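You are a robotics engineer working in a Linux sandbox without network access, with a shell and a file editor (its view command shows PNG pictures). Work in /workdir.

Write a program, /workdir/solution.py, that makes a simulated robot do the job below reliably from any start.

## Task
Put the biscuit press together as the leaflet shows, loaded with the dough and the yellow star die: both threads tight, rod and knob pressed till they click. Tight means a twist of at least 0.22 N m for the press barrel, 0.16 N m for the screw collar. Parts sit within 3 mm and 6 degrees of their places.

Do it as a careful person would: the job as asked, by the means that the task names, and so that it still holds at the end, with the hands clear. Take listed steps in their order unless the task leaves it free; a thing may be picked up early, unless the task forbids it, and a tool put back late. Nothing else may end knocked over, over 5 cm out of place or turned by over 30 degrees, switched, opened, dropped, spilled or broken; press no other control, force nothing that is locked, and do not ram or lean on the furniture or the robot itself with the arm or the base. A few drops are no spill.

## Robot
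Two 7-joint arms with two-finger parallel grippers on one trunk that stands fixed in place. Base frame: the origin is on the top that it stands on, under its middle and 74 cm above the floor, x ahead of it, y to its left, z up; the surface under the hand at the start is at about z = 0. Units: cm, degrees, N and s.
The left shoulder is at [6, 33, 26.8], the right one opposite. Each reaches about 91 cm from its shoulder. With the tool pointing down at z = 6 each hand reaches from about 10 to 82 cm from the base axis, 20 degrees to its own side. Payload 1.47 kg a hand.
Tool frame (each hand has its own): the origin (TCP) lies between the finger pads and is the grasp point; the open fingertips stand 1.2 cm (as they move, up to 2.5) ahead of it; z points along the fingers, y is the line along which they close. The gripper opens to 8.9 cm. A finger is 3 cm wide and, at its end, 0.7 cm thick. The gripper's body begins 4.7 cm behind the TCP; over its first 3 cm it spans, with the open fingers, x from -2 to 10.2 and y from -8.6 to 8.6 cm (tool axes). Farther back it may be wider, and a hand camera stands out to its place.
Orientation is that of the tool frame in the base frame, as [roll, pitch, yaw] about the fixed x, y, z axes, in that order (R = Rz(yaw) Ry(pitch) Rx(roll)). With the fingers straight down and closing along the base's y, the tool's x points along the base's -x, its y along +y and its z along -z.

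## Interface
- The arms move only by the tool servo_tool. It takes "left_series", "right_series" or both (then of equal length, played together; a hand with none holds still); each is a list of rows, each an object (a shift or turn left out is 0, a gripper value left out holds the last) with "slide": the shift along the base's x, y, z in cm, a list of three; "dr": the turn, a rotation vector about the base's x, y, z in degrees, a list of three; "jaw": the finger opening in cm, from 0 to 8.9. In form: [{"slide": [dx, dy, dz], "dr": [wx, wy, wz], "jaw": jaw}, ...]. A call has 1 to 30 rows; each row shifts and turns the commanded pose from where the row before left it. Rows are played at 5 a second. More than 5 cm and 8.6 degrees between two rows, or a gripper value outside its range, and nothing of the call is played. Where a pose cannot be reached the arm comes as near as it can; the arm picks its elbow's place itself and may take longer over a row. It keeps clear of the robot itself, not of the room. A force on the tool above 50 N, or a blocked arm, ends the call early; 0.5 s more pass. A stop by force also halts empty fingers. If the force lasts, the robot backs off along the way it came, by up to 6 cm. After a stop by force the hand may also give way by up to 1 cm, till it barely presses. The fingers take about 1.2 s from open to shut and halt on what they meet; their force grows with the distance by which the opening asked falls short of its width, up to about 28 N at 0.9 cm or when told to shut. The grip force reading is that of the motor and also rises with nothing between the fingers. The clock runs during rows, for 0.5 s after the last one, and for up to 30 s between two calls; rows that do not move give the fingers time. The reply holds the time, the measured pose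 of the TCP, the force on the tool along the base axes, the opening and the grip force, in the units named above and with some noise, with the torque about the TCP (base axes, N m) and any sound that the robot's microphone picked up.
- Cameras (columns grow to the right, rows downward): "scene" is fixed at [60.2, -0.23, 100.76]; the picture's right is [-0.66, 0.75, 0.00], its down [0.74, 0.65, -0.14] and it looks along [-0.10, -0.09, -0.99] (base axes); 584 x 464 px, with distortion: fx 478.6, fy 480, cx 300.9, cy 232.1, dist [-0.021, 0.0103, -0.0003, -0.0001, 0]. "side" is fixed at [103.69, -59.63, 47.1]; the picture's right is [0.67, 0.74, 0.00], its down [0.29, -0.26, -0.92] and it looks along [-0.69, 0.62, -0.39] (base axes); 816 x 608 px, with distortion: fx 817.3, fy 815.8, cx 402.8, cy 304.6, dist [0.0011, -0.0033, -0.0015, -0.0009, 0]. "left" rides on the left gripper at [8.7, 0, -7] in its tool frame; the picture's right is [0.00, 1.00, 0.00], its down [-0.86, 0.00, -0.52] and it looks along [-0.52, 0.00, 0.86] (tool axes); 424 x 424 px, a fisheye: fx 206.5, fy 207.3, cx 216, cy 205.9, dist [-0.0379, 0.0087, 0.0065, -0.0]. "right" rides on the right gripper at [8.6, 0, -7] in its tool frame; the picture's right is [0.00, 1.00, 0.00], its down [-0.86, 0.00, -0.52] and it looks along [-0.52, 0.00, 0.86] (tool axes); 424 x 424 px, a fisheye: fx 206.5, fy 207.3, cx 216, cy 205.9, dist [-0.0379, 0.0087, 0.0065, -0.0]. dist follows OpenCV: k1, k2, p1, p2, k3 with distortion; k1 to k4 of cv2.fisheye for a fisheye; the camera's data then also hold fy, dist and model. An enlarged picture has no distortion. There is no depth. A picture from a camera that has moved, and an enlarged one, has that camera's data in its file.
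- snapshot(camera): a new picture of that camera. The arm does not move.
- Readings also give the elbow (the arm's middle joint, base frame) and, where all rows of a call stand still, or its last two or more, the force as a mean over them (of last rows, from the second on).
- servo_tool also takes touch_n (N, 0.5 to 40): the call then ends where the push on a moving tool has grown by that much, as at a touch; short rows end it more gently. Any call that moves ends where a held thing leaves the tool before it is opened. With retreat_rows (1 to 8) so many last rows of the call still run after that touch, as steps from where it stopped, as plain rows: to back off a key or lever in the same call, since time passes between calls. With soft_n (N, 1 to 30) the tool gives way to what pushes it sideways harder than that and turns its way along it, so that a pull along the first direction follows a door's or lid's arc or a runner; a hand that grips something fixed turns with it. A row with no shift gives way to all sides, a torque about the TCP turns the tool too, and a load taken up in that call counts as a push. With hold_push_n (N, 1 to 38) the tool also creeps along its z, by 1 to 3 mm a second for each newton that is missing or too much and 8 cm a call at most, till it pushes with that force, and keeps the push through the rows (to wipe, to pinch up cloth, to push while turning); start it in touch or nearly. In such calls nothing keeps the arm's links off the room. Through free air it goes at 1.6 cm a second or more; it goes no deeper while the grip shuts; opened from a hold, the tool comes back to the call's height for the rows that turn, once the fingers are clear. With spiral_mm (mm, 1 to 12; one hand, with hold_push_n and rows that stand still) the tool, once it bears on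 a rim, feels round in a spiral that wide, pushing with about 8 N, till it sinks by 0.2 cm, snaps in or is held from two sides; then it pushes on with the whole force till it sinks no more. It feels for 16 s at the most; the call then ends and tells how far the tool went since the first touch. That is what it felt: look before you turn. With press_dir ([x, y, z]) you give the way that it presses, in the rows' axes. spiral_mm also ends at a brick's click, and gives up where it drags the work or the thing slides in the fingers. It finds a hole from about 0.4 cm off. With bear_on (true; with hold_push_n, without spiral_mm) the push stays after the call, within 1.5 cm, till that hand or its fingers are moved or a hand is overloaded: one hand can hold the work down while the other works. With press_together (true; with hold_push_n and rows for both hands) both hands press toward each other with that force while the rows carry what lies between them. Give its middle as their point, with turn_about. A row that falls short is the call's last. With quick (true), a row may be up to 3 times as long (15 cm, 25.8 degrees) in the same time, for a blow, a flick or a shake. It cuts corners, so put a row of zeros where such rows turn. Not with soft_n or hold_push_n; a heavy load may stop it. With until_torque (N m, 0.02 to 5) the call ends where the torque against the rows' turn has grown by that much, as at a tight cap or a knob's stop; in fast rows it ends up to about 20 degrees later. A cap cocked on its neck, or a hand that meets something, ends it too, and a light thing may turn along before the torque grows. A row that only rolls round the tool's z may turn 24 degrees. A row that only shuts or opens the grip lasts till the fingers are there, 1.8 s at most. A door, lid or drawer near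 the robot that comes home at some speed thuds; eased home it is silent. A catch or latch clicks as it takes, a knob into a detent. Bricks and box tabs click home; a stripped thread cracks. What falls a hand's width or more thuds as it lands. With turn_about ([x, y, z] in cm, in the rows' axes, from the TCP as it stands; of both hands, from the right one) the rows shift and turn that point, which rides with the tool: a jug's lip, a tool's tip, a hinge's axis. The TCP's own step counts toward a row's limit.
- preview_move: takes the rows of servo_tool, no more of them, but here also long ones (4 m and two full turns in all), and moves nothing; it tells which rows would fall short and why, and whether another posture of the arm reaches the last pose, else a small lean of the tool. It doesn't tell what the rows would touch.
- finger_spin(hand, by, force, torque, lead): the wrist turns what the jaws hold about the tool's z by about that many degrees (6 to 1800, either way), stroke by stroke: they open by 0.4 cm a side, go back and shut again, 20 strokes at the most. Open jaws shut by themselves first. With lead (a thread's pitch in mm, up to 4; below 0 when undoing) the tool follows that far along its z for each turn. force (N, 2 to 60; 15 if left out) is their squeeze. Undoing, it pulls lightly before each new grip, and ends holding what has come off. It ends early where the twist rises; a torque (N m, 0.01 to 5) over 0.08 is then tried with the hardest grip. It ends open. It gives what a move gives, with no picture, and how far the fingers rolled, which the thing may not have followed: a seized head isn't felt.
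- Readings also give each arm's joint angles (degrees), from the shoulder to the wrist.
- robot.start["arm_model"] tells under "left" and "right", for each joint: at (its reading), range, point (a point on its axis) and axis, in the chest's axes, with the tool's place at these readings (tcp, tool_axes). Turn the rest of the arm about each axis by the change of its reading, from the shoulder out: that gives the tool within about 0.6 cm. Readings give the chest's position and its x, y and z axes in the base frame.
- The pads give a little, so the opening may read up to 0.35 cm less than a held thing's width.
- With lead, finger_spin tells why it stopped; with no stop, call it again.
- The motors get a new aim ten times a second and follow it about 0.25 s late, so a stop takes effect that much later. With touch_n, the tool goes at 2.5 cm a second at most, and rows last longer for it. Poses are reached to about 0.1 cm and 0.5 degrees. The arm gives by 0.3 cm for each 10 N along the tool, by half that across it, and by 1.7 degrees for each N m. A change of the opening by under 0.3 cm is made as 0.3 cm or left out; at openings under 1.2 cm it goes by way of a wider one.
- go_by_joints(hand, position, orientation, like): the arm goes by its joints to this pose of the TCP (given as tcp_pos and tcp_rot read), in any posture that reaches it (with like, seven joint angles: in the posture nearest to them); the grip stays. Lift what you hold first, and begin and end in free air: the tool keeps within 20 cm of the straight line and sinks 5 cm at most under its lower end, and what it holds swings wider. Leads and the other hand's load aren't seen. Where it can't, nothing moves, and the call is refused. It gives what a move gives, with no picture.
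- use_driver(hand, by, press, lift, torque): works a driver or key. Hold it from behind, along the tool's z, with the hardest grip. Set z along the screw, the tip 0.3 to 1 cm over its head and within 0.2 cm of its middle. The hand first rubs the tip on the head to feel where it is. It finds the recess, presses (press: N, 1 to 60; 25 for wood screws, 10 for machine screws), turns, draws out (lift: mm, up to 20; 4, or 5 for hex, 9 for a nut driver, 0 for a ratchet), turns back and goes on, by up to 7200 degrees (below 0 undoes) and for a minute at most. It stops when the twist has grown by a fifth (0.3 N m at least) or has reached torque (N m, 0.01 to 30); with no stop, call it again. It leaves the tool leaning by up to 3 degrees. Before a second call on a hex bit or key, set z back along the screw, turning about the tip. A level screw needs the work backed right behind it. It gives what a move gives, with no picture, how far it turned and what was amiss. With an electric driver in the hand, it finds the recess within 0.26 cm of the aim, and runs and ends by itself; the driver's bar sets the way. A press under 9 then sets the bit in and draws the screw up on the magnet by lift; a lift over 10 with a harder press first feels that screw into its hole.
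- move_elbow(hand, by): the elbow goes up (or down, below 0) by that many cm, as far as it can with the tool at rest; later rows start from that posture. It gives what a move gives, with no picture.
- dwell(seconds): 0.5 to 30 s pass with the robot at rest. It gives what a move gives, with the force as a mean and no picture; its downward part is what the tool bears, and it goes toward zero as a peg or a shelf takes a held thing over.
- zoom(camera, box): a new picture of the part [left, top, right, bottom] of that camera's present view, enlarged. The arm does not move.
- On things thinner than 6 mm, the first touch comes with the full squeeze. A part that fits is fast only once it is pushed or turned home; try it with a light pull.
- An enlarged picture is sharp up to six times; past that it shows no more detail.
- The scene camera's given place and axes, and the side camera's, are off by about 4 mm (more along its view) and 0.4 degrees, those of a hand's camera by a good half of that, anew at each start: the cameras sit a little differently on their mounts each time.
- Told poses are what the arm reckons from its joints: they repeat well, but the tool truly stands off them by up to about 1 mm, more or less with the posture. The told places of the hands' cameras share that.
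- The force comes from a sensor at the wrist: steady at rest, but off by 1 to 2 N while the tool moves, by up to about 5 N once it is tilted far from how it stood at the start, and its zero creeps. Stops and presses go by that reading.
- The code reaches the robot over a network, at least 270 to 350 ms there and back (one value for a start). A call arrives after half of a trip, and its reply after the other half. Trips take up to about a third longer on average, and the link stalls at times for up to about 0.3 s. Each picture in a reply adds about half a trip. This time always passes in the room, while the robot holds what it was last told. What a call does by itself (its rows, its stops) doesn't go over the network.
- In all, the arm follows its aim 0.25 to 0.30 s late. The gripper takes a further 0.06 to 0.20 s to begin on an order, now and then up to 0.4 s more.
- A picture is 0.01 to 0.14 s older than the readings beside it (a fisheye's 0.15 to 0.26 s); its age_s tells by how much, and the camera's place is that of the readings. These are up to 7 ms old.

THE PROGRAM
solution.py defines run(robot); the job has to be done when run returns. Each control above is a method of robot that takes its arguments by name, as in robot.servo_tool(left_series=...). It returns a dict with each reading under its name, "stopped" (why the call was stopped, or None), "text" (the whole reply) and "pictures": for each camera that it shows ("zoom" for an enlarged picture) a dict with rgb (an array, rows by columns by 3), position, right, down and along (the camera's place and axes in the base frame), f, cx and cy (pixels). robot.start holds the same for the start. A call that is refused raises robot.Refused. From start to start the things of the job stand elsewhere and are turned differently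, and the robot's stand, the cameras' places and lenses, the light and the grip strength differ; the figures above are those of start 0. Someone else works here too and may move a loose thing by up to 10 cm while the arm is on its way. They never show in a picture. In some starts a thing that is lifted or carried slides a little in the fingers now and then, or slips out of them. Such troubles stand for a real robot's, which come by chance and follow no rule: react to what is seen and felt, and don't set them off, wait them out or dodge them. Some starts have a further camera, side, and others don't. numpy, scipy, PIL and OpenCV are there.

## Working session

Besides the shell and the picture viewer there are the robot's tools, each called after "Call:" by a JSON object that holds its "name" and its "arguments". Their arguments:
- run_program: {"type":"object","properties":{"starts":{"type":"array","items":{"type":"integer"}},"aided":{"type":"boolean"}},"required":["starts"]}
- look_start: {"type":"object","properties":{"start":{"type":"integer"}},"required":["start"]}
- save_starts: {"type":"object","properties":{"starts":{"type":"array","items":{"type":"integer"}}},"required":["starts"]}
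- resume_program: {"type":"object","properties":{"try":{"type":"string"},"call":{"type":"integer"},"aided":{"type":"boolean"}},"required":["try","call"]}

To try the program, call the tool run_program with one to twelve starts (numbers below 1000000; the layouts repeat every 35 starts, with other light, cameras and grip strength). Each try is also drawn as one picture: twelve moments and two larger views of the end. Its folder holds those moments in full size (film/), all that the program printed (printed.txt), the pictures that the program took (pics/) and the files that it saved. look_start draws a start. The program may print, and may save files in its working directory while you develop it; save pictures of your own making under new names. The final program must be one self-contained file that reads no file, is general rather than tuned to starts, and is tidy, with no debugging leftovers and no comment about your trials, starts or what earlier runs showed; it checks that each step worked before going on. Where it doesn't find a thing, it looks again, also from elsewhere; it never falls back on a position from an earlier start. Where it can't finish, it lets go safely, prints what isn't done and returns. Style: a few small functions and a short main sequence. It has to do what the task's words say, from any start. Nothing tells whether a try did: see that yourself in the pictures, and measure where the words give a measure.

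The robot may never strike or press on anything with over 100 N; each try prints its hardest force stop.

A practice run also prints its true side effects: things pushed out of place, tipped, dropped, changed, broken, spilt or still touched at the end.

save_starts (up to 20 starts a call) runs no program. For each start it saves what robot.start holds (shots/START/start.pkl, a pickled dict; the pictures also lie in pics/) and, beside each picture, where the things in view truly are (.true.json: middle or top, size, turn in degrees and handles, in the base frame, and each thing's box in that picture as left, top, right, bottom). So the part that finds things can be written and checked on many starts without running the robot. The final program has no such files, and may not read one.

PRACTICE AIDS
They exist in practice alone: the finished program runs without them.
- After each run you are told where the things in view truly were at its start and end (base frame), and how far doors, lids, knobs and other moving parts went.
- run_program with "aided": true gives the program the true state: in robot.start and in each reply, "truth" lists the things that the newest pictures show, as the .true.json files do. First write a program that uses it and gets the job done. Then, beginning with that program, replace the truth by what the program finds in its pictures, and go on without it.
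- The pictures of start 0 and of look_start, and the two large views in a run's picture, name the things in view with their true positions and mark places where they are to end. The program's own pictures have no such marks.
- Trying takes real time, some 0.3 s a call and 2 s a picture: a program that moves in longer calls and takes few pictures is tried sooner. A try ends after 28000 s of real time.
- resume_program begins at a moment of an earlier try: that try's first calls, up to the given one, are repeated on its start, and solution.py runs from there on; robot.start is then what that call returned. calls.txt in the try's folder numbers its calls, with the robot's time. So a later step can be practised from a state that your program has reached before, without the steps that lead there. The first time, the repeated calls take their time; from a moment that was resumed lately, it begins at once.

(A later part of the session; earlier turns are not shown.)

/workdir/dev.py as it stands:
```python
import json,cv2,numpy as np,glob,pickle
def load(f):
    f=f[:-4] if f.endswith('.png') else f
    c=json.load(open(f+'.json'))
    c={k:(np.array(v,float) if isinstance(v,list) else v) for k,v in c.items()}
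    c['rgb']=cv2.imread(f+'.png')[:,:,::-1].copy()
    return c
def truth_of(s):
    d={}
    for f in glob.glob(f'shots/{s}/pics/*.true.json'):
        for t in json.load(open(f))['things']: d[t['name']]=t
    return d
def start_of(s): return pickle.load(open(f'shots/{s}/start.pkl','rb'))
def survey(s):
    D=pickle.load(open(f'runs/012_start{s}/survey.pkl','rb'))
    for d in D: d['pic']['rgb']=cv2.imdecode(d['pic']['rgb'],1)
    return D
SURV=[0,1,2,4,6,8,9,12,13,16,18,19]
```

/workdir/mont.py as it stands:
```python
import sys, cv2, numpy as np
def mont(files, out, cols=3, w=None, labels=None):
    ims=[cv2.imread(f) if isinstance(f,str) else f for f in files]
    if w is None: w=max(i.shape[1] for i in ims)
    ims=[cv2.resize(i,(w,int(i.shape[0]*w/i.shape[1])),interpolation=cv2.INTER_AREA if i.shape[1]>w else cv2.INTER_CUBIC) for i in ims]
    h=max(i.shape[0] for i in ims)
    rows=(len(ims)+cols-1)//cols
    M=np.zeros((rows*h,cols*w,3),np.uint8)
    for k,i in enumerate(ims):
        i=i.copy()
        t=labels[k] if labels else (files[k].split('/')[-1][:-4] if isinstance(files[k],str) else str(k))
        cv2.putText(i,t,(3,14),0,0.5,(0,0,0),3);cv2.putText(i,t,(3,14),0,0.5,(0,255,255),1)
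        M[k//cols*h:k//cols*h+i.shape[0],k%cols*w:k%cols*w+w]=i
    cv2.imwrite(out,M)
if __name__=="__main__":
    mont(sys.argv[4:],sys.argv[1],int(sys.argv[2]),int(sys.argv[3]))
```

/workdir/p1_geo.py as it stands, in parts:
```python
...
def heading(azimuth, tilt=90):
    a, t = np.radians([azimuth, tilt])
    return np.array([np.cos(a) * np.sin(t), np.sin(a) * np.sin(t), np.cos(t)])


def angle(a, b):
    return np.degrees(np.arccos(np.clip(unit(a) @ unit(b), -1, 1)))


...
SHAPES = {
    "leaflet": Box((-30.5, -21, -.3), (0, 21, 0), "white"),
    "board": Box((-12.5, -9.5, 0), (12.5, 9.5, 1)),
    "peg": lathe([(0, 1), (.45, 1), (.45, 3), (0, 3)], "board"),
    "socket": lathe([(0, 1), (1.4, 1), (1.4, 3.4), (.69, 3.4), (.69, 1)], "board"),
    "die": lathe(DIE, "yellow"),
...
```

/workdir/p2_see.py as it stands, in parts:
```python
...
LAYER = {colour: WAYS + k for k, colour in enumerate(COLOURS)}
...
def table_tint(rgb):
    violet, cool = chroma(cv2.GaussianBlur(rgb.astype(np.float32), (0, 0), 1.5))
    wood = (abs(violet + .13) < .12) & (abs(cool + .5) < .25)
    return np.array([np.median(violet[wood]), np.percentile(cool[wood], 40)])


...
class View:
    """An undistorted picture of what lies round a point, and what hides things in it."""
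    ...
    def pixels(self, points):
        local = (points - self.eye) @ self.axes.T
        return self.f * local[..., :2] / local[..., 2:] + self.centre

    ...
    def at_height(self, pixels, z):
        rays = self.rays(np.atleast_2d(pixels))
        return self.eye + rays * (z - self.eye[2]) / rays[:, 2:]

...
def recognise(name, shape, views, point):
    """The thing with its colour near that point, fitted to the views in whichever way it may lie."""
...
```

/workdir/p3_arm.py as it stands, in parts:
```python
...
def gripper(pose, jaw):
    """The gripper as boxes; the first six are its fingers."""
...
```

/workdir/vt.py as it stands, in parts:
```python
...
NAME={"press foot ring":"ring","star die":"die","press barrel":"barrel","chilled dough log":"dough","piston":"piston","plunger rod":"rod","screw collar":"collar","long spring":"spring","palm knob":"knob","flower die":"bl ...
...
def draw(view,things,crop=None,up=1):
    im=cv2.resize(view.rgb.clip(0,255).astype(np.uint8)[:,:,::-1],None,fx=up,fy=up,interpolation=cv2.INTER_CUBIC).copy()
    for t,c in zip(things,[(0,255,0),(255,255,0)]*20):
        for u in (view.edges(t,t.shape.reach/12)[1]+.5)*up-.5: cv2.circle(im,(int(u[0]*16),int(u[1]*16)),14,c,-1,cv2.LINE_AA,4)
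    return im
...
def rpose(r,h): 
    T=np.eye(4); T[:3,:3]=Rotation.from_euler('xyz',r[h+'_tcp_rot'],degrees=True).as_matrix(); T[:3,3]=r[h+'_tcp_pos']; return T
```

View /workdir/start0/pics/000_scene.png

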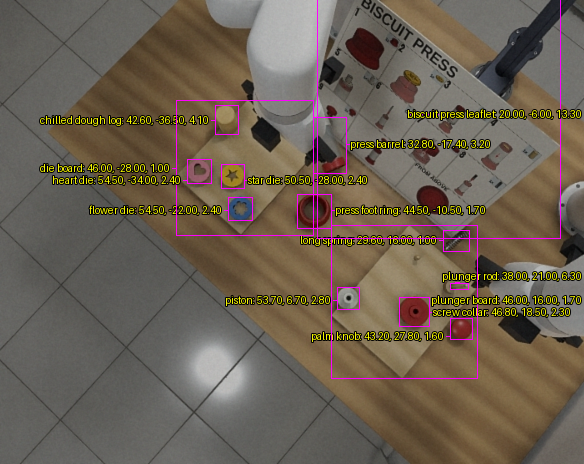

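View /workdir/start0/pics/000_side.png

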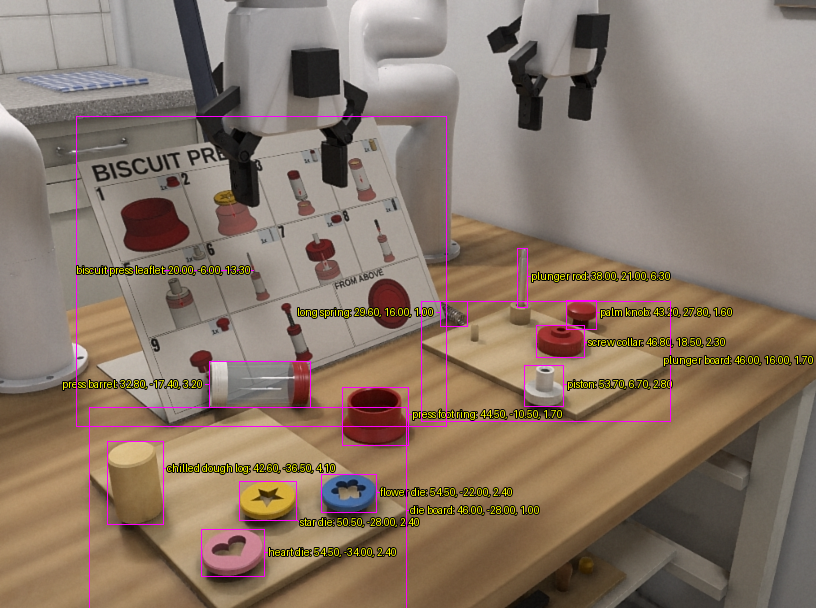

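```bash
cd /workdir && cat > /tmp/c.py <<'E'
exec(open('vt.py').read())
import sys
from multiprocessing import Pool
def job(s):
    D=survey(s); st=start_of(s); out=[]
    tint=table_tint(D[0]['pic']['rgb'])
    for d in D:
        if d['kind']!='scenezoom': continue
        n=NAME[d['name']]; t=d['truth'][d['name']]; c=np.array(t['centre'])
        v=View(d['pic'],tint,c)
        sh=SHAPES[n]
        names=['ring','collar','knob','barrel'] if sh.colour=='red' else [n]
        # colour blob near
        t0=time.time()
        L=v.layers[LAYER[sh.colour]]; B=cv2.GaussianBlur(L,(0,0),.6*sh.radius*v.scale*v.shrink)
        yy,xx=np.mgrid[:B.shape[0],:B.shape[1]]; u=v.pixels(c)*v.shrink
        B=B*(np.hypot(xx-u[0],yy-u[1])<(sh.reach*.9+1)*v.scale*v.shrink)
        p=np.array(np.unravel_index(B.argmax(),B.shape)[::-1])/v.shrink
        P=v.at_height(p,c[2])[0]
        r={m:recognise(m,SHAPES[m],[v],P) for m in names}
        a=r[n]
        out.append(f"{s:2d} {n:7s} sc {a.score:.2f} tilt {angle(a.axis,Z):4.0f}/{t.get('tilt',0):4.0f} d {a.middle-c} | "+" ".join(f"{m} {x.score:.2f}" for m,x in r.items() if m!=n)+f" {time.time()-t0:.1f}s")
    return out
with Pool(2) as p: R=sum(p.map(job,SURV),[])
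for l in sorted(R,key=lambda l:l[3:10]): print(l)
E
time OMP_NUM_THREADS=1 python3 - < /tmp/c.py; python3 - <<'E'
from dev import *
D=survey(0); print(D[1]['read'].keys(), D[1]['pic']['rgb'].shape, D[1]['pic']['f'], D[-2]['pic']['rgb'].shape, D[-2]['pic']['f'],D[-2]['pic'].keys()); print(D[0]['truth']['press barrel'])
s=start_of(0); print(s.keys()); print(s['pictures']['left'].keys())
E
```

```text
 0 barrel  sc 0.87 tilt   98/  98 d [-0.23 -0.07 -0.1 ] | ring 0.34 collar 0.69 knob 0.60 0.5s
 1 barrel  sc 0.83 tilt   90/  90 d [-0.45 -0.09 -0.48] | ring 0.28 collar 0.62 knob 0.46 0.5s
 2 barrel  sc 0.82 tilt   88/  90 d [ 0.6   0.08 -0.61] | ring 0.30 collar 0.48 knob 0.52 0.4s
 4 barrel  sc 0.87 tilt   92/  90 d [-0.95 -0.14 -0.52] | ring 0.44 collar 0.66 knob 0.64 0.5s
 6 barrel  sc 0.84 tilt   89/  90 d [ 0.09 -0.16 -0.45] | ring 0.30 collar 0.60 knob 0.53 0.4s
 8 barrel  sc 0.85 tilt   89/  90 d [-0.98 -0.02 -0.46] | ring 0.30 collar 0.52 knob 0.51 0.4s
 9 barrel  sc 0.88 tilt   88/  90 d [ 0.07 -0.42 -0.43] | ring 0.28 collar 0.51 knob 0.51 0.4s
12 barrel  sc 0.86 tilt   86/  86 d [ 0.83 -0.08  0.08] | ring 0.36 collar 0.65 knob 0.65 0.5s
13 barrel  sc 0.85 tilt   91/  90 d [ 0.15  0.36 -0.44] | ring 0.32 collar 0.69 knob 0.61 0.4s
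16 barrel  sc 0.84 tilt   91/  90 d [ 1.31 -0.2  -0.5 ] | ring 0.30 collar 0.69 knob 0.60 0.4s
18 barrel  sc 0.85 tilt   91/  90 d [-0.16  0.6  -0.48] | ring 0.28 collar 0.63 knob 0.53 0.5s
19 barrel  sc 0.87 tilt   92/  90 d [ 0.15  0.1  -0.42] | ring 0.28 collar 0.68 knob 0.48 0.4s
 0 collar  sc 0.93 tilt    0/   0 d [-0.06  0.23 -0.38] | ring 0.46 knob 0.56 barrel 0.48 0.4s
 1 collar  sc 0.92 tilt    0/   0 d [-0.5   0.03 -0.55] | ring 0.46 knob 0.57 barrel 0.57 0.4s
 2 collar  sc 0.92 tilt    0/   0 d [ 0.44  0.12 -0.56] | ring 0.47 knob 0.55 barrel 0.53 0.4s
 4 collar  sc 0.91 tilt    3/   0 d [-1.11  0.09 -0.43] | ring 0.49 knob 0.59 barrel 0.61 0.4s
 6 collar  sc 0.91 tilt    1/   0 d [ 0.27 -0.02 -0.48] | ring 0.47 knob 0.54 barrel 0.61 0.4s
 8 collar  sc 0.93 tilt   18/  18 d [-1.12  0.26 -0.27] | ring 0.48 knob 0.54 barrel 0.55 0.5s
 9 collar  sc 0.92 tilt    0/   0 d [ 0.27 -0.06 -0.39] | ring 0.46 knob 0.56 barrel 0.50 0.4s
12 collar  sc 0.92 tilt    0/   0 d [ 0.46 -0.1  -0.54] | ring 0.46 knob 0.54 barrel 0.53 0.4s
13 collar  sc 0.92 tilt    0/   0 d [-0.18  0.7  -0.5 ] | ring 0.46 knob 0.56 barrel 0.57 0.4s
16 collar  sc 0.91 tilt    0/   0 d [ 1.57 -0.14 -0.55] | ring 0.62 knob 0.58 barrel 0.60 0.5s
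18 collar  sc 0.92 tilt    0/   0 d [ 0.12  0.62 -0.51] | ring 0.47 knob 0.55 barrel 0.55 0.5s
19 collar  sc 0.93 tilt   18/  19 d [-0.05  0.09 -0.37] | ring 0.45 knob 0.55 barrel 0.52 0.4s
 0 die     sc 0.89 tilt   13/   0 d [-0.11 -0.2  -0.16] |  0.0s
 1 die     sc 0.89 tilt    4/   0 d [-0.5  -0.08 -0.2 ] |  0.0s
 2 die     sc 0.89 tilt    1/   0 d [ 0.64  0.23 -0.24] |  0.0s
 4 die     sc 0.91 tilt    1/   0 d [-0.81 -0.04 -0.17] |  0.0s
 6 die     sc 0.90 tilt    0/   0 d [ 0.16 -0.18 -0.17] |  0.0s
 8 die     sc 0.90 tilt   12/   0 d [-0.85  0.11 -0.19] |  0.0s
 9 die     sc 0.89 tilt   10/   0 d [ 0.22 -0.34 -0.16] |  0.0s
12 die     sc 0.89 tilt    1/   0 d [ 0.63 -0.12 -0.22] |  0.0s
13 die     sc 0.90 tilt    1/   0 d [ 0.03  0.52 -0.21] |  0.0s
16 die     sc 0.90 tilt    1/   0 d [ 1.44 -0.2  -0.22] |  0.0s
18 die     sc 0.92 tilt    1/   0 d [-0.03  0.52 -0.16] |  0.0s
19 die     sc 0.91 tilt    2/   0 d [ 0.13  0.14 -0.27] |  0.0s
 0 dough   sc 0.91 tilt    0/   0 d [-0.26 -0.34 -0.45] |  0.1s
 1 dough   sc 0.88 tilt    0/   0 d [-0.58 -0.1  -0.58] |  0.1s
 2 dough   sc 0.85 tilt    1/   0 d [ 0.52  0.17 -0.6 ] |  0.1s
 4 dough   sc 0.88 tilt   90/  90 d [-0.68  0.14  0.46] |  0.1s
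 6 dough   sc 0.86 tilt    1/   0 d [ 0.01 -0.22 -0.5 ] |  0.1s
 8 dough   sc 0.87 tilt    0/   0 d [-1.06  0.05 -0.54] |  0.1s
 9 dough   sc 0.87 tilt   90/  90 d [ 0.36 -0.12  0.53] |  0.1s
12 dough   sc 0.83 tilt    0/   0 d [ 0.49 -0.13 -0.59] |  0.1s
13 dough   sc 0.87 tilt    0/   0 d [ 0.15  0.35 -0.53] |  0.1s
16 dough   sc 0.85 tilt    1/   0 d [ 1.28 -0.22 -0.59] |  0.1s
18 dough   sc 0.75 tilt    0/   0 d [-0.09  0.51 -0.54] |  0.1s
19 dough   sc 0.87 tilt    0/   0 d [ 0.07  0.08 -0.62] |  0.1s
 0 knob    sc 0.81 tilt    1/   0 d [0.05 0.13 0.52] | ring 0.27 collar 0.58 barrel 0.54 0.5s
 1 knob    sc 0.82 tilt    1/   0 d [-0.5  -0.26  0.4 ] | ring 0.33 collar 0.55 barrel 0.53 0.5s
 2 knob    sc 0.84 tilt    0/   0 d [ 0.4   0.22 -0.52] | ring 0.28 collar 0.58 barrel 0.45 0.5s
 4 knob    sc 0.85 tilt    1/   0 d [-1.18  0.26 -0.39] | ring 0.23 collar 0.53 barrel 0.54 0.5s
 6 knob    sc 0.91 tilt  180/ 180 d [ 0.57 -0.06  0.36] | ring 0.35 collar 0.54 barrel 0.57 0.5s
 8 knob    sc 0.83 tilt    0/   0 d [-1.05 -0.    0.4 ] | ring 0.36 collar 0.50 barrel 0.53 0.4s
 9 knob    sc 0.83 tilt    1/   0 d [ 0.4  -0.16  0.48] | ring 0.24 collar 0.56 barrel 0.48 0.5s
12 knob    sc 0.82 tilt    0/   0 d [ 0.33  0.03 -0.5 ] | ring 0.25 collar 0.58 barrel 0.56 0.5s
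13 knob    sc 0.84 tilt   13/   0 d [-0.43  0.69  0.39] | ring 0.35 collar 0.55 barrel 0.50 0.5s
16 knob    sc 0.83 tilt    0/   0 d [ 1.53 -0.05 -0.51] | ring 0.34 collar 0.54 barrel 0.43 0.5s
18 knob    sc 0.89 tilt    1/ 180 d [0.58 0.26 0.35] | ring 0.33 collar 0.56 barrel 0.45 0.5s
19 knob    sc 0.84 tilt    1/   0 d [-0.13 -0.07  0.35] | ring 0.30 collar 0.54 barrel 0.45 0.4s
 0 piston  sc 0.95 tilt    0/   0 d [-0.03  0.08 -0.33] |  0.1s
 1 piston  sc 0.93 tilt   21/  21 d [-0.48 -0.09 -0.13] |  0.2s
 2 piston  sc 0.90 tilt   20/  20 d [ 0.64  0.1  -0.23] |  0.2s
 4 piston  sc 0.92 tilt    1/   0 d [-0.95  0.16 -0.39] |  0.1s
 6 piston  sc 0.93 tilt  171/   0 d [ 0.67  0.08 -0.81] |  0.1s
 8 piston  sc 0.94 tilt  169/   0 d [-0.82 -0.27 -0.48] |  0.1s
 9 piston  sc 0.93 tilt    0/   0 d [ 0.27 -0.16 -0.36] |  0.1s
12 piston  sc 0.92 tilt   22/  23 d [ 0.47 -0.   -0.16] |  0.1s
13 piston  sc 0.90 tilt    0/   0 d [-0.18  0.77 -0.49] |  0.2s
16 piston  sc 0.93 tilt   25/  26 d [ 1.52 -0.28 -0.23] |  0.2s
18 piston  sc 0.91 tilt  162/  22 d [ 0.55  0.86 -0.04] |  0.2s
19 piston  sc 0.91 tilt  166/  23 d [-0.64 -0.17 -0.09] |  0.1s
 0 ring    sc 0.94 tilt    0/   0 d [-0.05  0.02  0.49] | collar 0.57 knob 0.52 barrel 0.69 0.4s
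 1 ring    sc 0.94 tilt    0/   0 d [-0.45 -0.11  0.41] | collar 0.55 knob 0.49 barrel 0.62 0.5s
 2 ring    sc 0.90 tilt    0/   0 d [0.79 0.17 0.33] | collar 0.54 knob 0.55 barrel 0.62 0.5s
 4 ring    sc 0.93 tilt    1/   0 d [-0.7   0.17  0.45] | collar 0.55 knob 0.51 barrel 0.62 0.5s
 6 ring    sc 0.93 tilt    0/   0 d [0.4  0.05 0.4 ] | collar 0.56 knob 0.59 barrel 0.67 0.5s
 8 ring    sc 0.93 tilt    0/   0 d [-0.82  0.03  0.41] | collar 0.53 knob 0.58 barrel 0.63 0.5s
 9 ring    sc 0.92 tilt    0/   0 d [ 0.36 -0.17  0.49] | collar 0.52 knob 0.51 barrel 0.61 0.5s
12 ring    sc 0.93 tilt    0/   0 d [ 0.64 -0.1   0.36] | collar 0.56 knob 0.58 barrel 0.67 0.5s
13 ring    sc 0.94 tilt    0/   0 d [-0.27  0.61  0.39] | collar 0.57 knob 0.56 barrel 0.68 0.5s
16 ring    sc 0.92 tilt    0/   0 d [ 1.77 -0.26  0.41] | collar 0.56 knob 0.53 barrel 0.62 0.5s
18 ring    sc 0.91 tilt    0/   0 d [0.25 0.65 0.43] | collar 0.54 knob 0.52 barrel 0.61 0.5s
19 ring    sc 0.96 tilt    0/   0 d [-0.01  0.06  0.35] | collar 0.57 knob 0.48 barrel 0.71 0.4s
 0 rod     sc 0.68 tilt    2/   0 d [-0.19  0.29 -0.66] |  0.1s
 1 rod     sc 0.70 tilt    6/   0 d [-0.84  0.53 -0.57] |  0.1s
 2 rod     sc 0.61 tilt    7/   0 d [ 0.68  0.02 -0.78] |  0.1s
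 4 rod     sc 0.61 tilt    6/   0 d [-0.86  0.15 -0.53] |  0.1s
 6 rod     sc 0.70 tilt   12/   0 d [ 2.82 -5.   -0.71] |  0.1s
 8 rod     sc 0.64 tilt    1/   0 d [-1.18  0.17 -0.59] |  0.1s
 9 rod     sc 0.67 tilt   16/   0 d [ 1.4  -6.43 -0.97] |  0.1s
12 rod     sc 0.70 tilt    1/   0 d [ 0.34 -0.04 -0.57] |  0.1s
13 rod     sc 0.75 tilt    1/   0 d [-0.41  0.58 -0.52] |  0.1s
16 rod     sc 0.69 tilt    2/   0 d [ 1.5  -0.05 -0.51] |  0.1s
18 rod     sc 0.73 tilt    4/   0 d [-0.28  0.86 -0.55] |  0.1s
19 rod     sc 0.59 tilt    0/   0 d [ 0.09  2.74 -0.45] |  0.1s
 0 spring  sc 0.79 tilt    7/  90 d [-0.99  0.04  0.67] |  0.1s
 1 spring  sc 0.58 tilt   13/  90 d [ 0.41 -2.22  2.27] |  0.1s
 2 spring  sc 0.79 tilt    1/   0 d [-0.03  0.49 -1.91] |  0.0s
 4 spring  sc 0.61 tilt   98/  90 d [-0.7   0.11 -0.07] |  0.1s
 6 spring  sc 0.83 tilt    1/   0 d [-0.12 -0.   -1.48] |  0.1s
 8 spring  sc 0.85 tilt    2/   0 d [-1.76  0.58 -1.88] |  0.0s
 9 spring  sc 0.84 tilt    0/   0 d [-0.47  0.14 -2.04] |  0.1s
12 spring  sc 0.78 tilt    1/   0 d [ 0.07  0.35 -1.86] |  0.0s
13 spring  sc 0.80 tilt    2/   0 d [-0.36  0.65 -0.65] |  0.0s
16 spring  sc 0.87 tilt    1/   0 d [ 1.05  0.07 -1.49] |  0.0s
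18 spring  sc 0.82 tilt    1/   0 d [-0.12  0.64 -1.4 ] |  0.0s
19 spring  sc 0.61 tilt   87/  90 d [-0.11 -0.1   0.07] |  0.1s
dict_keys([]) (462, 584, 3) 2869.1 (424, 424, 3) 786.1 dict_keys(['position', 'right', 'down', 'along', 'f', 'cx', 'cy', 'age_s', 'rgb'])
{'name': 'press barrel', 'centre': [32.8, -17.4, 3.2], 'size': [5.0, 5.0, 10.5], 'yaw': 138.0, 'tilt': 98, 'foot_top_z': [-0.9, 7.2]}
dict_keys(['stopped', 'text', 'time', 'left_tcp_pos', 'left_tcp_rot', 'left_ft_force', 'left_moment', 'left_opening', 'left_grip_force', 'left_joint angles', 'left_elbow', 'right_tcp_pos', 'right_tcp_rot', 'right_ft_force', 'right_moment', 'right_opening', 'right_grip_force', 'right_joint angles', 'right_elbow', 'chest position', 'chest axes', 'pictures', 'arm_model'])
dict_keys(['position', 'right', 'down', 'along', 'f', 'cx', 'cy', 'fy', 'dist', 'model', 'age_s', 'rgb'])
real	0m16.599s
user	0m31.730s
sys	0m0.495s
```

```bash
cd /workdir && cat > /tmp/c.py <<'E'
exec(open('vt.py').read())
import sys
from multiprocessing import Pool
def job(s):
    D=survey(s); st=start_of(s); out=[]; ims=[]
    C=[d for d in D if d['kind']=='close']
    for k in range(0,len(C),2):
        d=C[k]
        n=NAME[d['name']]; t=d['truth'][d['name']]; c=np.array(t['centre'])
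        if n not in('spring','rod','piston','knob'): continue
        h='left'
        tint=table_tint(st['pictures'][h]['rgb'])
        vs=[View(x['pic'],tint,c,gripper(rpose(x['last'],h),8.9)) for x in C[k:k+2]]
        sh=SHAPES[n]
        a=recognise(n,sh,vs[:1],c+[.6,-.5,0]); b=recognise(n,sh,vs,c+[.6,-.5,0])
        ax=heading(t['yaw']-90,t.get('tilt',0))
        out.append(f"{s:2d} {n:7s} sc {a.score:.2f} {b.score:.2f} tilt {angle(a.axis,Z):4.0f} {angle(b.axis,Z):4.0f}/{t.get('tilt',0):4.0f} az {np.degrees(np.arctan2(b.axis[1],b.axis[0])):5.0f}/{t['yaw']-90:5.0f} d {a.middle-c} {b.middle-c}")
        if n=='spring' and s in (0,1,4,19,2,6): ims+= [draw(vs[0],[a]),draw(vs[1],[b])]
    return out,ims
with Pool(2) as p: R=p.map(job,SURV)
for l in sorted(sum([r[0] for r in R],[]),key=lambda l:l[3:10]): print(l)
mont(sum([r[1] for r in R],[]),'v/a.png',4,380)
E
time OMP_NUM_THREADS=1 python3 - < /tmp/c.py
```

```text
 0 knob    sc 0.83 0.78 tilt   27    1/   0 az     9/    4 d [0.19 0.   0.28] [-0.02  0.05 -0.63]
 1 knob    sc 0.83 0.83 tilt   41    0/   0 az    25/    6 d [-0.11 -0.1   0.41] [-0.    0.   -0.12]
 2 knob    sc 0.85 0.82 tilt    0    3/   0 az    41/ -194 d [-0.14  0.33 -0.26] [-0.03  0.09  0.41]
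 4 knob    sc 0.84 0.84 tilt    0    4/   0 az   -22/   46 d [-0.13 -0.15  0.06] [-0.04 -0.17  0.12]
 6 knob    sc 0.91 0.89 tilt  180  180/ 180 az  -125/ -183 d [-0.02  0.05 -0.37] [-0.03  0.01 -0.25]
 8 knob    sc 0.83 0.81 tilt    1    0/   0 az   -59/  -81 d [0.31 0.05 0.64] [0.05 0.17 0.27]
 9 knob    sc 0.83 0.84 tilt    0    0/   0 az    59/   86 d [0.   0.12 0.09] [-0.02  0.08  0.23]
12 knob    sc 0.84 0.85 tilt    0    0/   0 az    72/ -187 d [-0.1   0.19  0.02] [-0.02  0.11  0.26]
13 knob    sc 0.83 0.83 tilt   28    1/   0 az    -5/  -39 d [0.16 0.31 0.48] [0.09 0.12 0.39]
16 knob    sc 0.83 0.81 tilt    0   14/   0 az    28/ -175 d [ 0.03  0.43 -0.02] [-0.14  0.18  0.49]
18 knob    sc 0.91 0.91 tilt  180  180/ 180 az    15/ -173 d [ 0.23 -0.15 -0.03] [ 0.03 -0.01 -0.51]
19 knob    sc 0.83 0.78 tilt    1   12/   0 az   -17/   81 d [-0.14 -0.52  0.39] [-0.12 -0.49  0.26]
 0 piston  sc 0.93 0.85 tilt  172    0/   0 az     5/ -113 d [ 0.23 -0.15 -1.81] [-0.04  0.11 -0.76]
 1 piston  sc 0.92 0.92 tilt   21   21/  21 az   -86/   35 d [0.16 0.02 0.  ] [ 0.04  0.06 -0.12]
 2 piston  sc 0.91 0.89 tilt   20   20/  20 az   -92/ -241 d [-0.11  0.31 -0.29] [-0.01  0.11  0.35]
 4 piston  sc 0.94 0.88 tilt  170    0/   0 az   -84/  -94 d [-0.06 -0.19 -1.62] [ 0.   -0.17  0.03]
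 6 piston  sc 0.91 0.89 tilt    0    0/   0 az  -172/  -53 d [-0.1   0.09 -0.43] [-0.02 -0.01 -0.1 ]
 8 piston  sc 0.93 0.88 tilt  165    0/   0 az   -67/  -90 d [ 0.25  0.09 -1.07] [0.05 0.18 0.23]
 9 piston  sc 0.89 0.88 tilt    0    0/   0 az   148/ -243 d [-0.03  0.16 -0.17] [0.02 0.05 0.17]
12 piston  sc 0.96 0.88 tilt  163  166/  23 az  -169/   80 d [-0.34  0.57 -1.51] [-0.49  0.41 -1.73]
13 piston  sc 0.94 0.88 tilt  171    2/   0 az  -160/  -54 d [ 0.23  0.09 -1.4 ] [0.02 0.14 0.29]
16 piston  sc 0.95 0.87 tilt  158  169/  26 az  -136/ -258 d [-0.67  0.26 -1.43] [-0.59  0.05 -1.54]
18 piston  sc 0.93 0.89 tilt   22   22/  22 az   -91/  -39 d [ 0.16 -0.11 -0.05] [-0.01  0.01 -0.43]
19 piston  sc 0.96 0.82 tilt  160   29/  23 az     2/   73 d [-0.87 -0.54 -1.34] [-0.03 -0.49  0.15]
 0 rod     sc 0.48 0.77 tilt   88    0/   0 az    16/    0 d [ 1.96  4.35 -4.93] [-0.01  0.08 -0.46]
 1 rod     sc 0.57 0.72 tilt   88    0/   0 az   132/    4 d [-3.5  -3.74 -5.34] [0.   0.12 0.06]
 2 rod     sc 0.58 0.53 tilt   86   75/   0 az    80/   -2 d [-2.89  2.9  -5.21] [-5.1  -7.23 -4.91]
 4 rod     sc 0.59 0.65 tilt   98    0/   0 az   -78/    0 d [ 4.55  1.2  -5.35] [-0.02 -0.15 -0.01]
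 6 rod     sc 0.58 0.70 tilt   92    0/   0 az   -64/    0 d [-3.46 -3.59 -4.68] [-0.03 -0.01 -0.01]
 8 rod     sc 0.54 0.74 tilt   90    0/   0 az   -89/    0 d [-3.52 -2.63 -5.25] [0.01 0.24 0.11]
 9 rod     sc 0.55 0.74 tilt   99    0/   0 az    73/   -2 d [-3.36  2.91 -5.22] [-0.04  0.05  0.31]
12 rod     sc 0.62 0.76 tilt   90    0/   0 az   144/    1 d [ 4.37  2.94 -5.38] [0.03 0.06 0.41]
13 rod     sc 0.60 0.74 tilt   95    0/   0 az    80/    3 d [-4.21  1.61 -5.41] [-0.73 -0.25 -0.48]
16 rod     sc 0.56 0.58 tilt   87    2/   0 az    33/    2 d [-4.73 -4.31 -5.2 ] [-0.66 -0.19 -0.41]
18 rod     sc 0.62 0.72 tilt   81    0/   0 az   118/    0 d [ 4.5   2.87 -5.42] [ 0.07  0.07 -0.36]
19 rod     sc 0.58 0.59 tilt   95    0/   0 az    98/    0 d [-1.19 11.76 -5.04] [ 0.06 -0.63 -0.47]
 0 spring  sc 0.74 0.73 tilt   86   81/  90 az   180/ -189 d [-0.18 -0.08 -0.88] [ 0.03  0.02 -0.42]
 1 spring  sc 0.64 0.63 tilt   94   86/  90 az    96/ -263 d [-0.12  0.1  -0.57] [ 0.26  0.04 -0.26]
 2 spring  sc 0.89 0.82 tilt    3    1/   0 az   -40/ -249 d [-0.97  0.91 -2.36] [-0.27  0.1   0.04]
 4 spring  sc 0.64 0.62 tilt   84   90/  90 az    90/  -87 d [ 0.19 -0.2   0.04] [-0.1  -0.11 -0.24]
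 6 spring  sc 0.92 0.83 tilt    2    0/   0 az   177/ -139 d [-0.73  0.55 -2.03] [-0.09 -0.04 -0.14]
 8 spring  sc 0.90 0.86 tilt    1    1/   0 az   173/ -167 d [-0.35  0.57 -1.11] [-0.05  0.18  0.13]
 9 spring  sc 0.86 0.81 tilt    2    0/   0 az   139/   32 d [-0.76  0.68 -2.22] [-0.07  0.03 -0.01]
12 spring  sc 0.88 0.83 tilt    2    0/   0 az    52/ -209 d [-0.73  0.74 -1.89] [-0.1   0.12 -0.02]
13 spring  sc 0.89 0.82 tilt    2    1/   0 az   139/   38 d [-0.37  0.64 -1.5 ] [0.13 0.14 0.29]
16 spring  sc 0.90 0.83 tilt    1    1/   0 az   -63/ -153 d [-0.44  0.76 -1.38] [0.   0.29 0.13]
18 spring  sc 0.88 0.86 tilt    4    1/   0 az   137/   66 d [-0.52  0.4  -2.09] [-0.06 -0.04 -0.55]
19 spring  sc 0.60 0.63 tilt   78   79/  90 az    88/  -88 d [-0.54 -0.48  0.44] [ 0.08 -0.41  0.13]
real	0m12.260s
user	0m23.102s
sys	0m0.250s
```

```bash
cd /workdir && cat > /tmp/c.py <<'E'
exec(open('vt.py').read())
ims=[]
for s in (2,13,16,19):
    D=survey(s)
    for d in D:
        if d['name']=='plunger rod':
            ims.append(d['pic']['rgb'][:,:,::-1])
mont(ims,'v/a.png',3,440)
E
python3 - < /tmp/c.py
```

```text
(no output)
```

View /workdir/v/a.png

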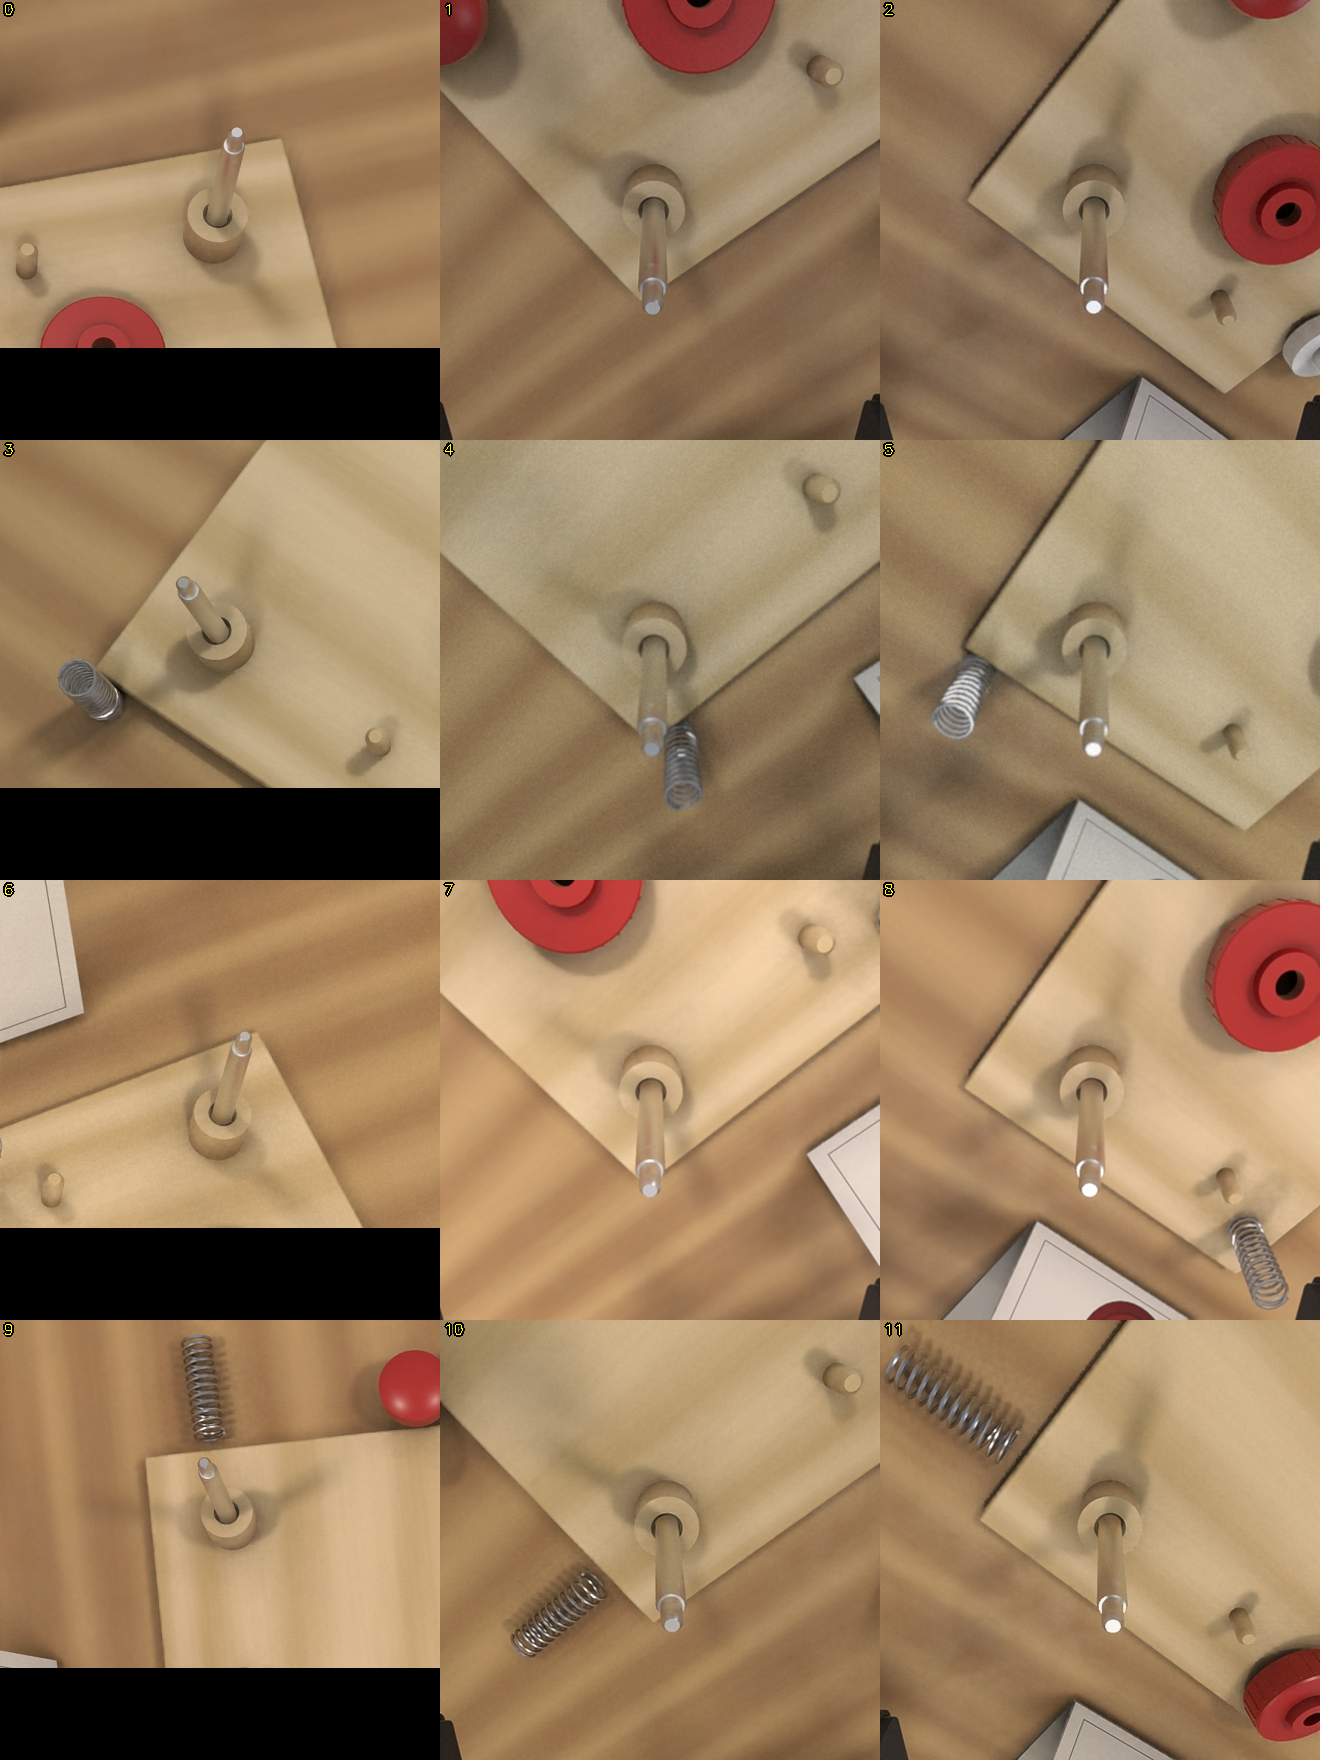

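```bash
cd /workdir && cat > /tmp/c.py <<'E'
exec(open('vt.py').read())
ims=[]
for s in (0,1,4,19,6):
    D=survey(s); st=start_of(s)
    for d in D:
        if d['name']=='long spring':
            c=np.array(d['truth'][d['name']]['centre'])
            tint=table_tint(D[0]['pic']['rgb'] if d['kind']=='scenezoom' else st['pictures']['left']['rgb'])
            v=View(d['pic'],tint,c); u=v.pixels(c).astype(int); r=int(4.2*v.scale)
            cr=lambda im: cv2.getRectSubPix(im,(2*r,2*r),(float(u[0]),float(u[1])))
            ims+=[cr(d['pic']['rgb'][:,:,::-1].copy()),cr(cv2.cvtColor(np.uint8(v.coil*255),cv2.COLOR_GRAY2BGR))]
mont(ims,'v/a.png',6,220)
E
python3 - < /tmp/c.py
```

```text
(no output)
```

View /workdir/v/a.png

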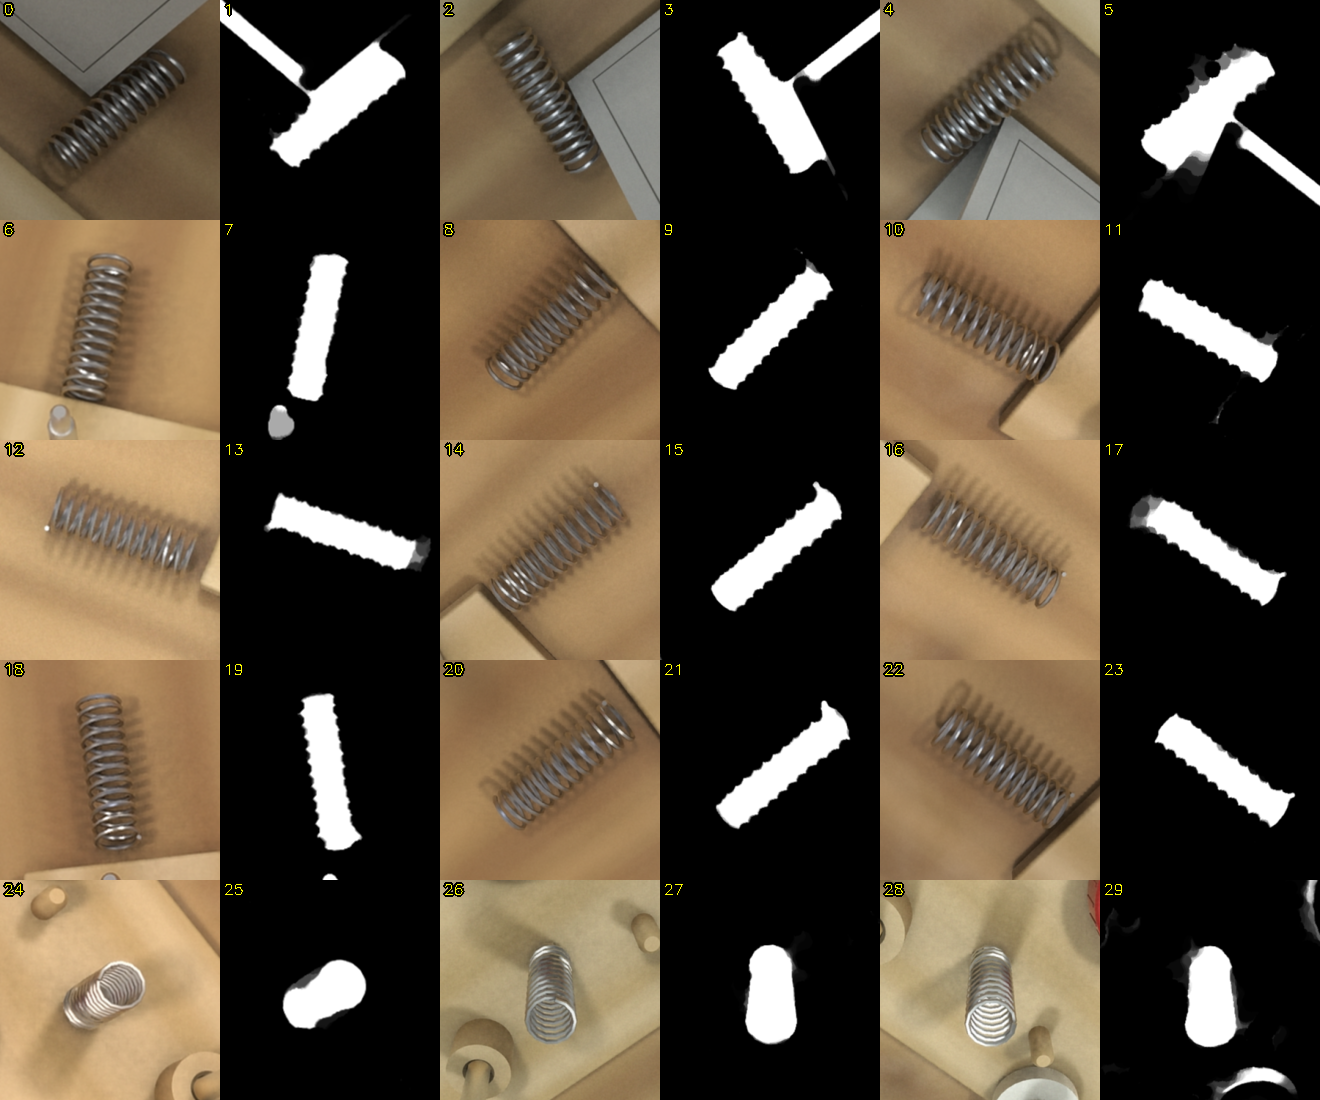

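```bash
cd /workdir && python3 - <<'E'
from dev import *
N=["press foot ring","star die","press barrel","chilled dough log","piston","plunger rod","screw collar","long spring","palm knob"]
for s in range(20):
    T=truth_of(s)
    print(s," ".join(f"{n.split()[-1][:4]}({T[n]['centre'][0]:.0f},{T[n]['centre'][1]:.0f},{T[n]['centre'][2]:.1f}{'/%d'%T[n]['tilt'] if T[n].get('tilt') else ''})" if n in T else '-' for n in N))
E
grep -h -i -E "moved|someone" runs/*/printed.txt runs/*/calls.txt | head
```

```text
0 ring(44,-10,1.7) die(50,-28,2.4) barr(33,-17,3.2/98) log(43,-36,4.1) pist(54,7,2.8) rod(38,21,6.3) coll(47,18,2.3) spri(30,16,1.0/90) knob(43,28,1.6)
1 ring(48,-0,1.7) die(54,-22,2.4) barr(48,-30,3.5/90) log(43,-16,4.1) pist(35,10,2.4/21) rod(36,26,6.3) coll(52,15,2.3) spri(34,34,1.0/90) knob(53,33,1.6)
2 ring(43,-2,1.7) die(55,-23,2.4) barr(41,-22,3.5/90) log(53,-14,4.1) pist(38,9,2.4/20) rod(37,25,6.3) coll(42,19,2.3) spri(54,20,3.8) knob(48,27,2.6)
3 ring(47,-5,1.7) die(50,-28,2.4) barr(47,-20,3.5/90) log(39,-19,4.1) pist(36,21,2.8) rod(37,26,6.3) coll(45,20,2.3) spri(55,24,3.8) knob(47,30,2.6)
4 ring(45,-2,1.7) die(50,-26,2.4) barr(48,-18,3.5/90) log(38,-9,2.0/90) pist(59,18,2.8) rod(39,28,6.3) coll(47,15,2.3) spri(58,10,1.0/90) knob(47,30,2.6)
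5 ring(47,-4,1.7) die(50,-28,2.4) barr(43,-35,3.5/90) log(40,-26,4.1) pist(55,10,2.8) rod(38,21,6.3) coll(44,18,2.3) spri(35,12,3.8) knob(46,28,1.6)
6 ring(44,1,1.7) die(52,-23,2.4) barr(51,-14,3.5/90) log(45,-30,4.1) pist(35,15,2.8) rod(38,26,6.3) coll(46,18,2.3) spri(39,21,3.8) knob(47,36,1.6/180)
7 ring(44,2,1.7) die(54,-21,2.4) barr(40,-22,3.5/90) log(46,-29,4.1) pist(60,13,2.5/24) rod(38,26,6.3) coll(46,21,2.3) spri(40,13,3.8) knob(42,32,1.6)
8 ring(44,3,1.7) die(50,-19,2.4) barr(42,-26,3.5/90) log(36,-10,4.1) pist(56,17,2.8) rod(38,31,6.3) coll(59,27,2.1/18) spri(36,18,3.8) knob(50,40,1.6)
9 ring(43,-6,1.7) die(52,-25,2.4) barr(40,-28,3.5/90) log(36,-13,2.0/90) pist(55,8,2.8) rod(39,21,6.3) coll(51,16,2.3) spri(39,15,3.8) knob(61,24,1.6)
10 ring(42,-11,1.7) die(53,-36,2.4) barr(41,-42,3.5/90) log(38,-30,4.1) pist(52,10,2.8) rod(38,16,6.3) coll(44,11,2.3) spri(37,9,3.8) knob(48,24,1.6)
11 ring(44,-8,1.7) die(49,-34,2.4) barr(38,-43,3.5/90) log(35,-24,4.1) pist(35,0,2.4/22) rod(38,16,6.3) coll(45,2,2.3) spri(43,13,3.8) knob(57,23,1.6)
12 ring(44,1,1.7) die(51,-24,2.4) barr(29,-25,2.8/86) log(45,-15,4.1) pist(59,11,2.4/23) rod(38,26,6.3) coll(44,16,2.3) spri(55,22,3.8) knob(46,27,2.6)
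13 ring(48,1,1.7) die(50,-22,2.4) barr(42,-31,3.5/90) log(39,-22,4.1) pist(57,18,2.8) rod(38,26,6.3) coll(47,14,2.3) spri(33,29,2.8) knob(60,27,1.6)
14 ring(43,-1,1.7) die(54,-23,2.4) barr(38,-19,3.5/90) log(50,-14,4.1) pist(52,16,2.8) rod(38,25,6.3) coll(43,16,2.3) spri(37,33,1.0/90) knob(49,27,2.6)
15 ring(42,-1,1.7) die(53,-23,2.4) barr(36,-28,3.5/90) log(40,-14,4.1) pist(37,32,2.4/22) rod(38,26,6.3) coll(50,18,2.3) spri(34,16,3.8) knob(46,35,1.6)
16 ring(43,-1,1.7) die(50,-20,2.4) barr(41,-25,3.5/90) log(39,-14,4.1) pist(60,15,2.5/26) rod(38,25,6.3) coll(47,22,2.3) spri(37,13,3.8) knob(57,26,2.6)
17 ring(42,-12,1.7) die(50,-36,2.4) barr(35,-41,3.5/90) log(36,-35,4.1) pist(60,4,2.4/21) rod(38,16,6.3) coll(45,10,2.3) spri(42,4,3.8) knob(48,25,1.6)
18 ring(48,-5,1.7) die(50,-23,2.4) barr(36,-29,3.5/90) log(44,-16,4.1) pist(38,10,2.4/22) rod(38,26,6.3) coll(54,23,2.3) spri(56,12,3.8) knob(57,38,1.6/180)
19 ring(44,-0,1.7) die(49,-23,2.4) barr(35,-32,3.5/90) log(37,-16,4.1) pist(60,21,2.4/23) rod(38,26,6.3) coll(37,11,2.1/19) spri(37,34,1.0/90) knob(49,32,1.6)
Refused: it found no way there; nothing moved
```

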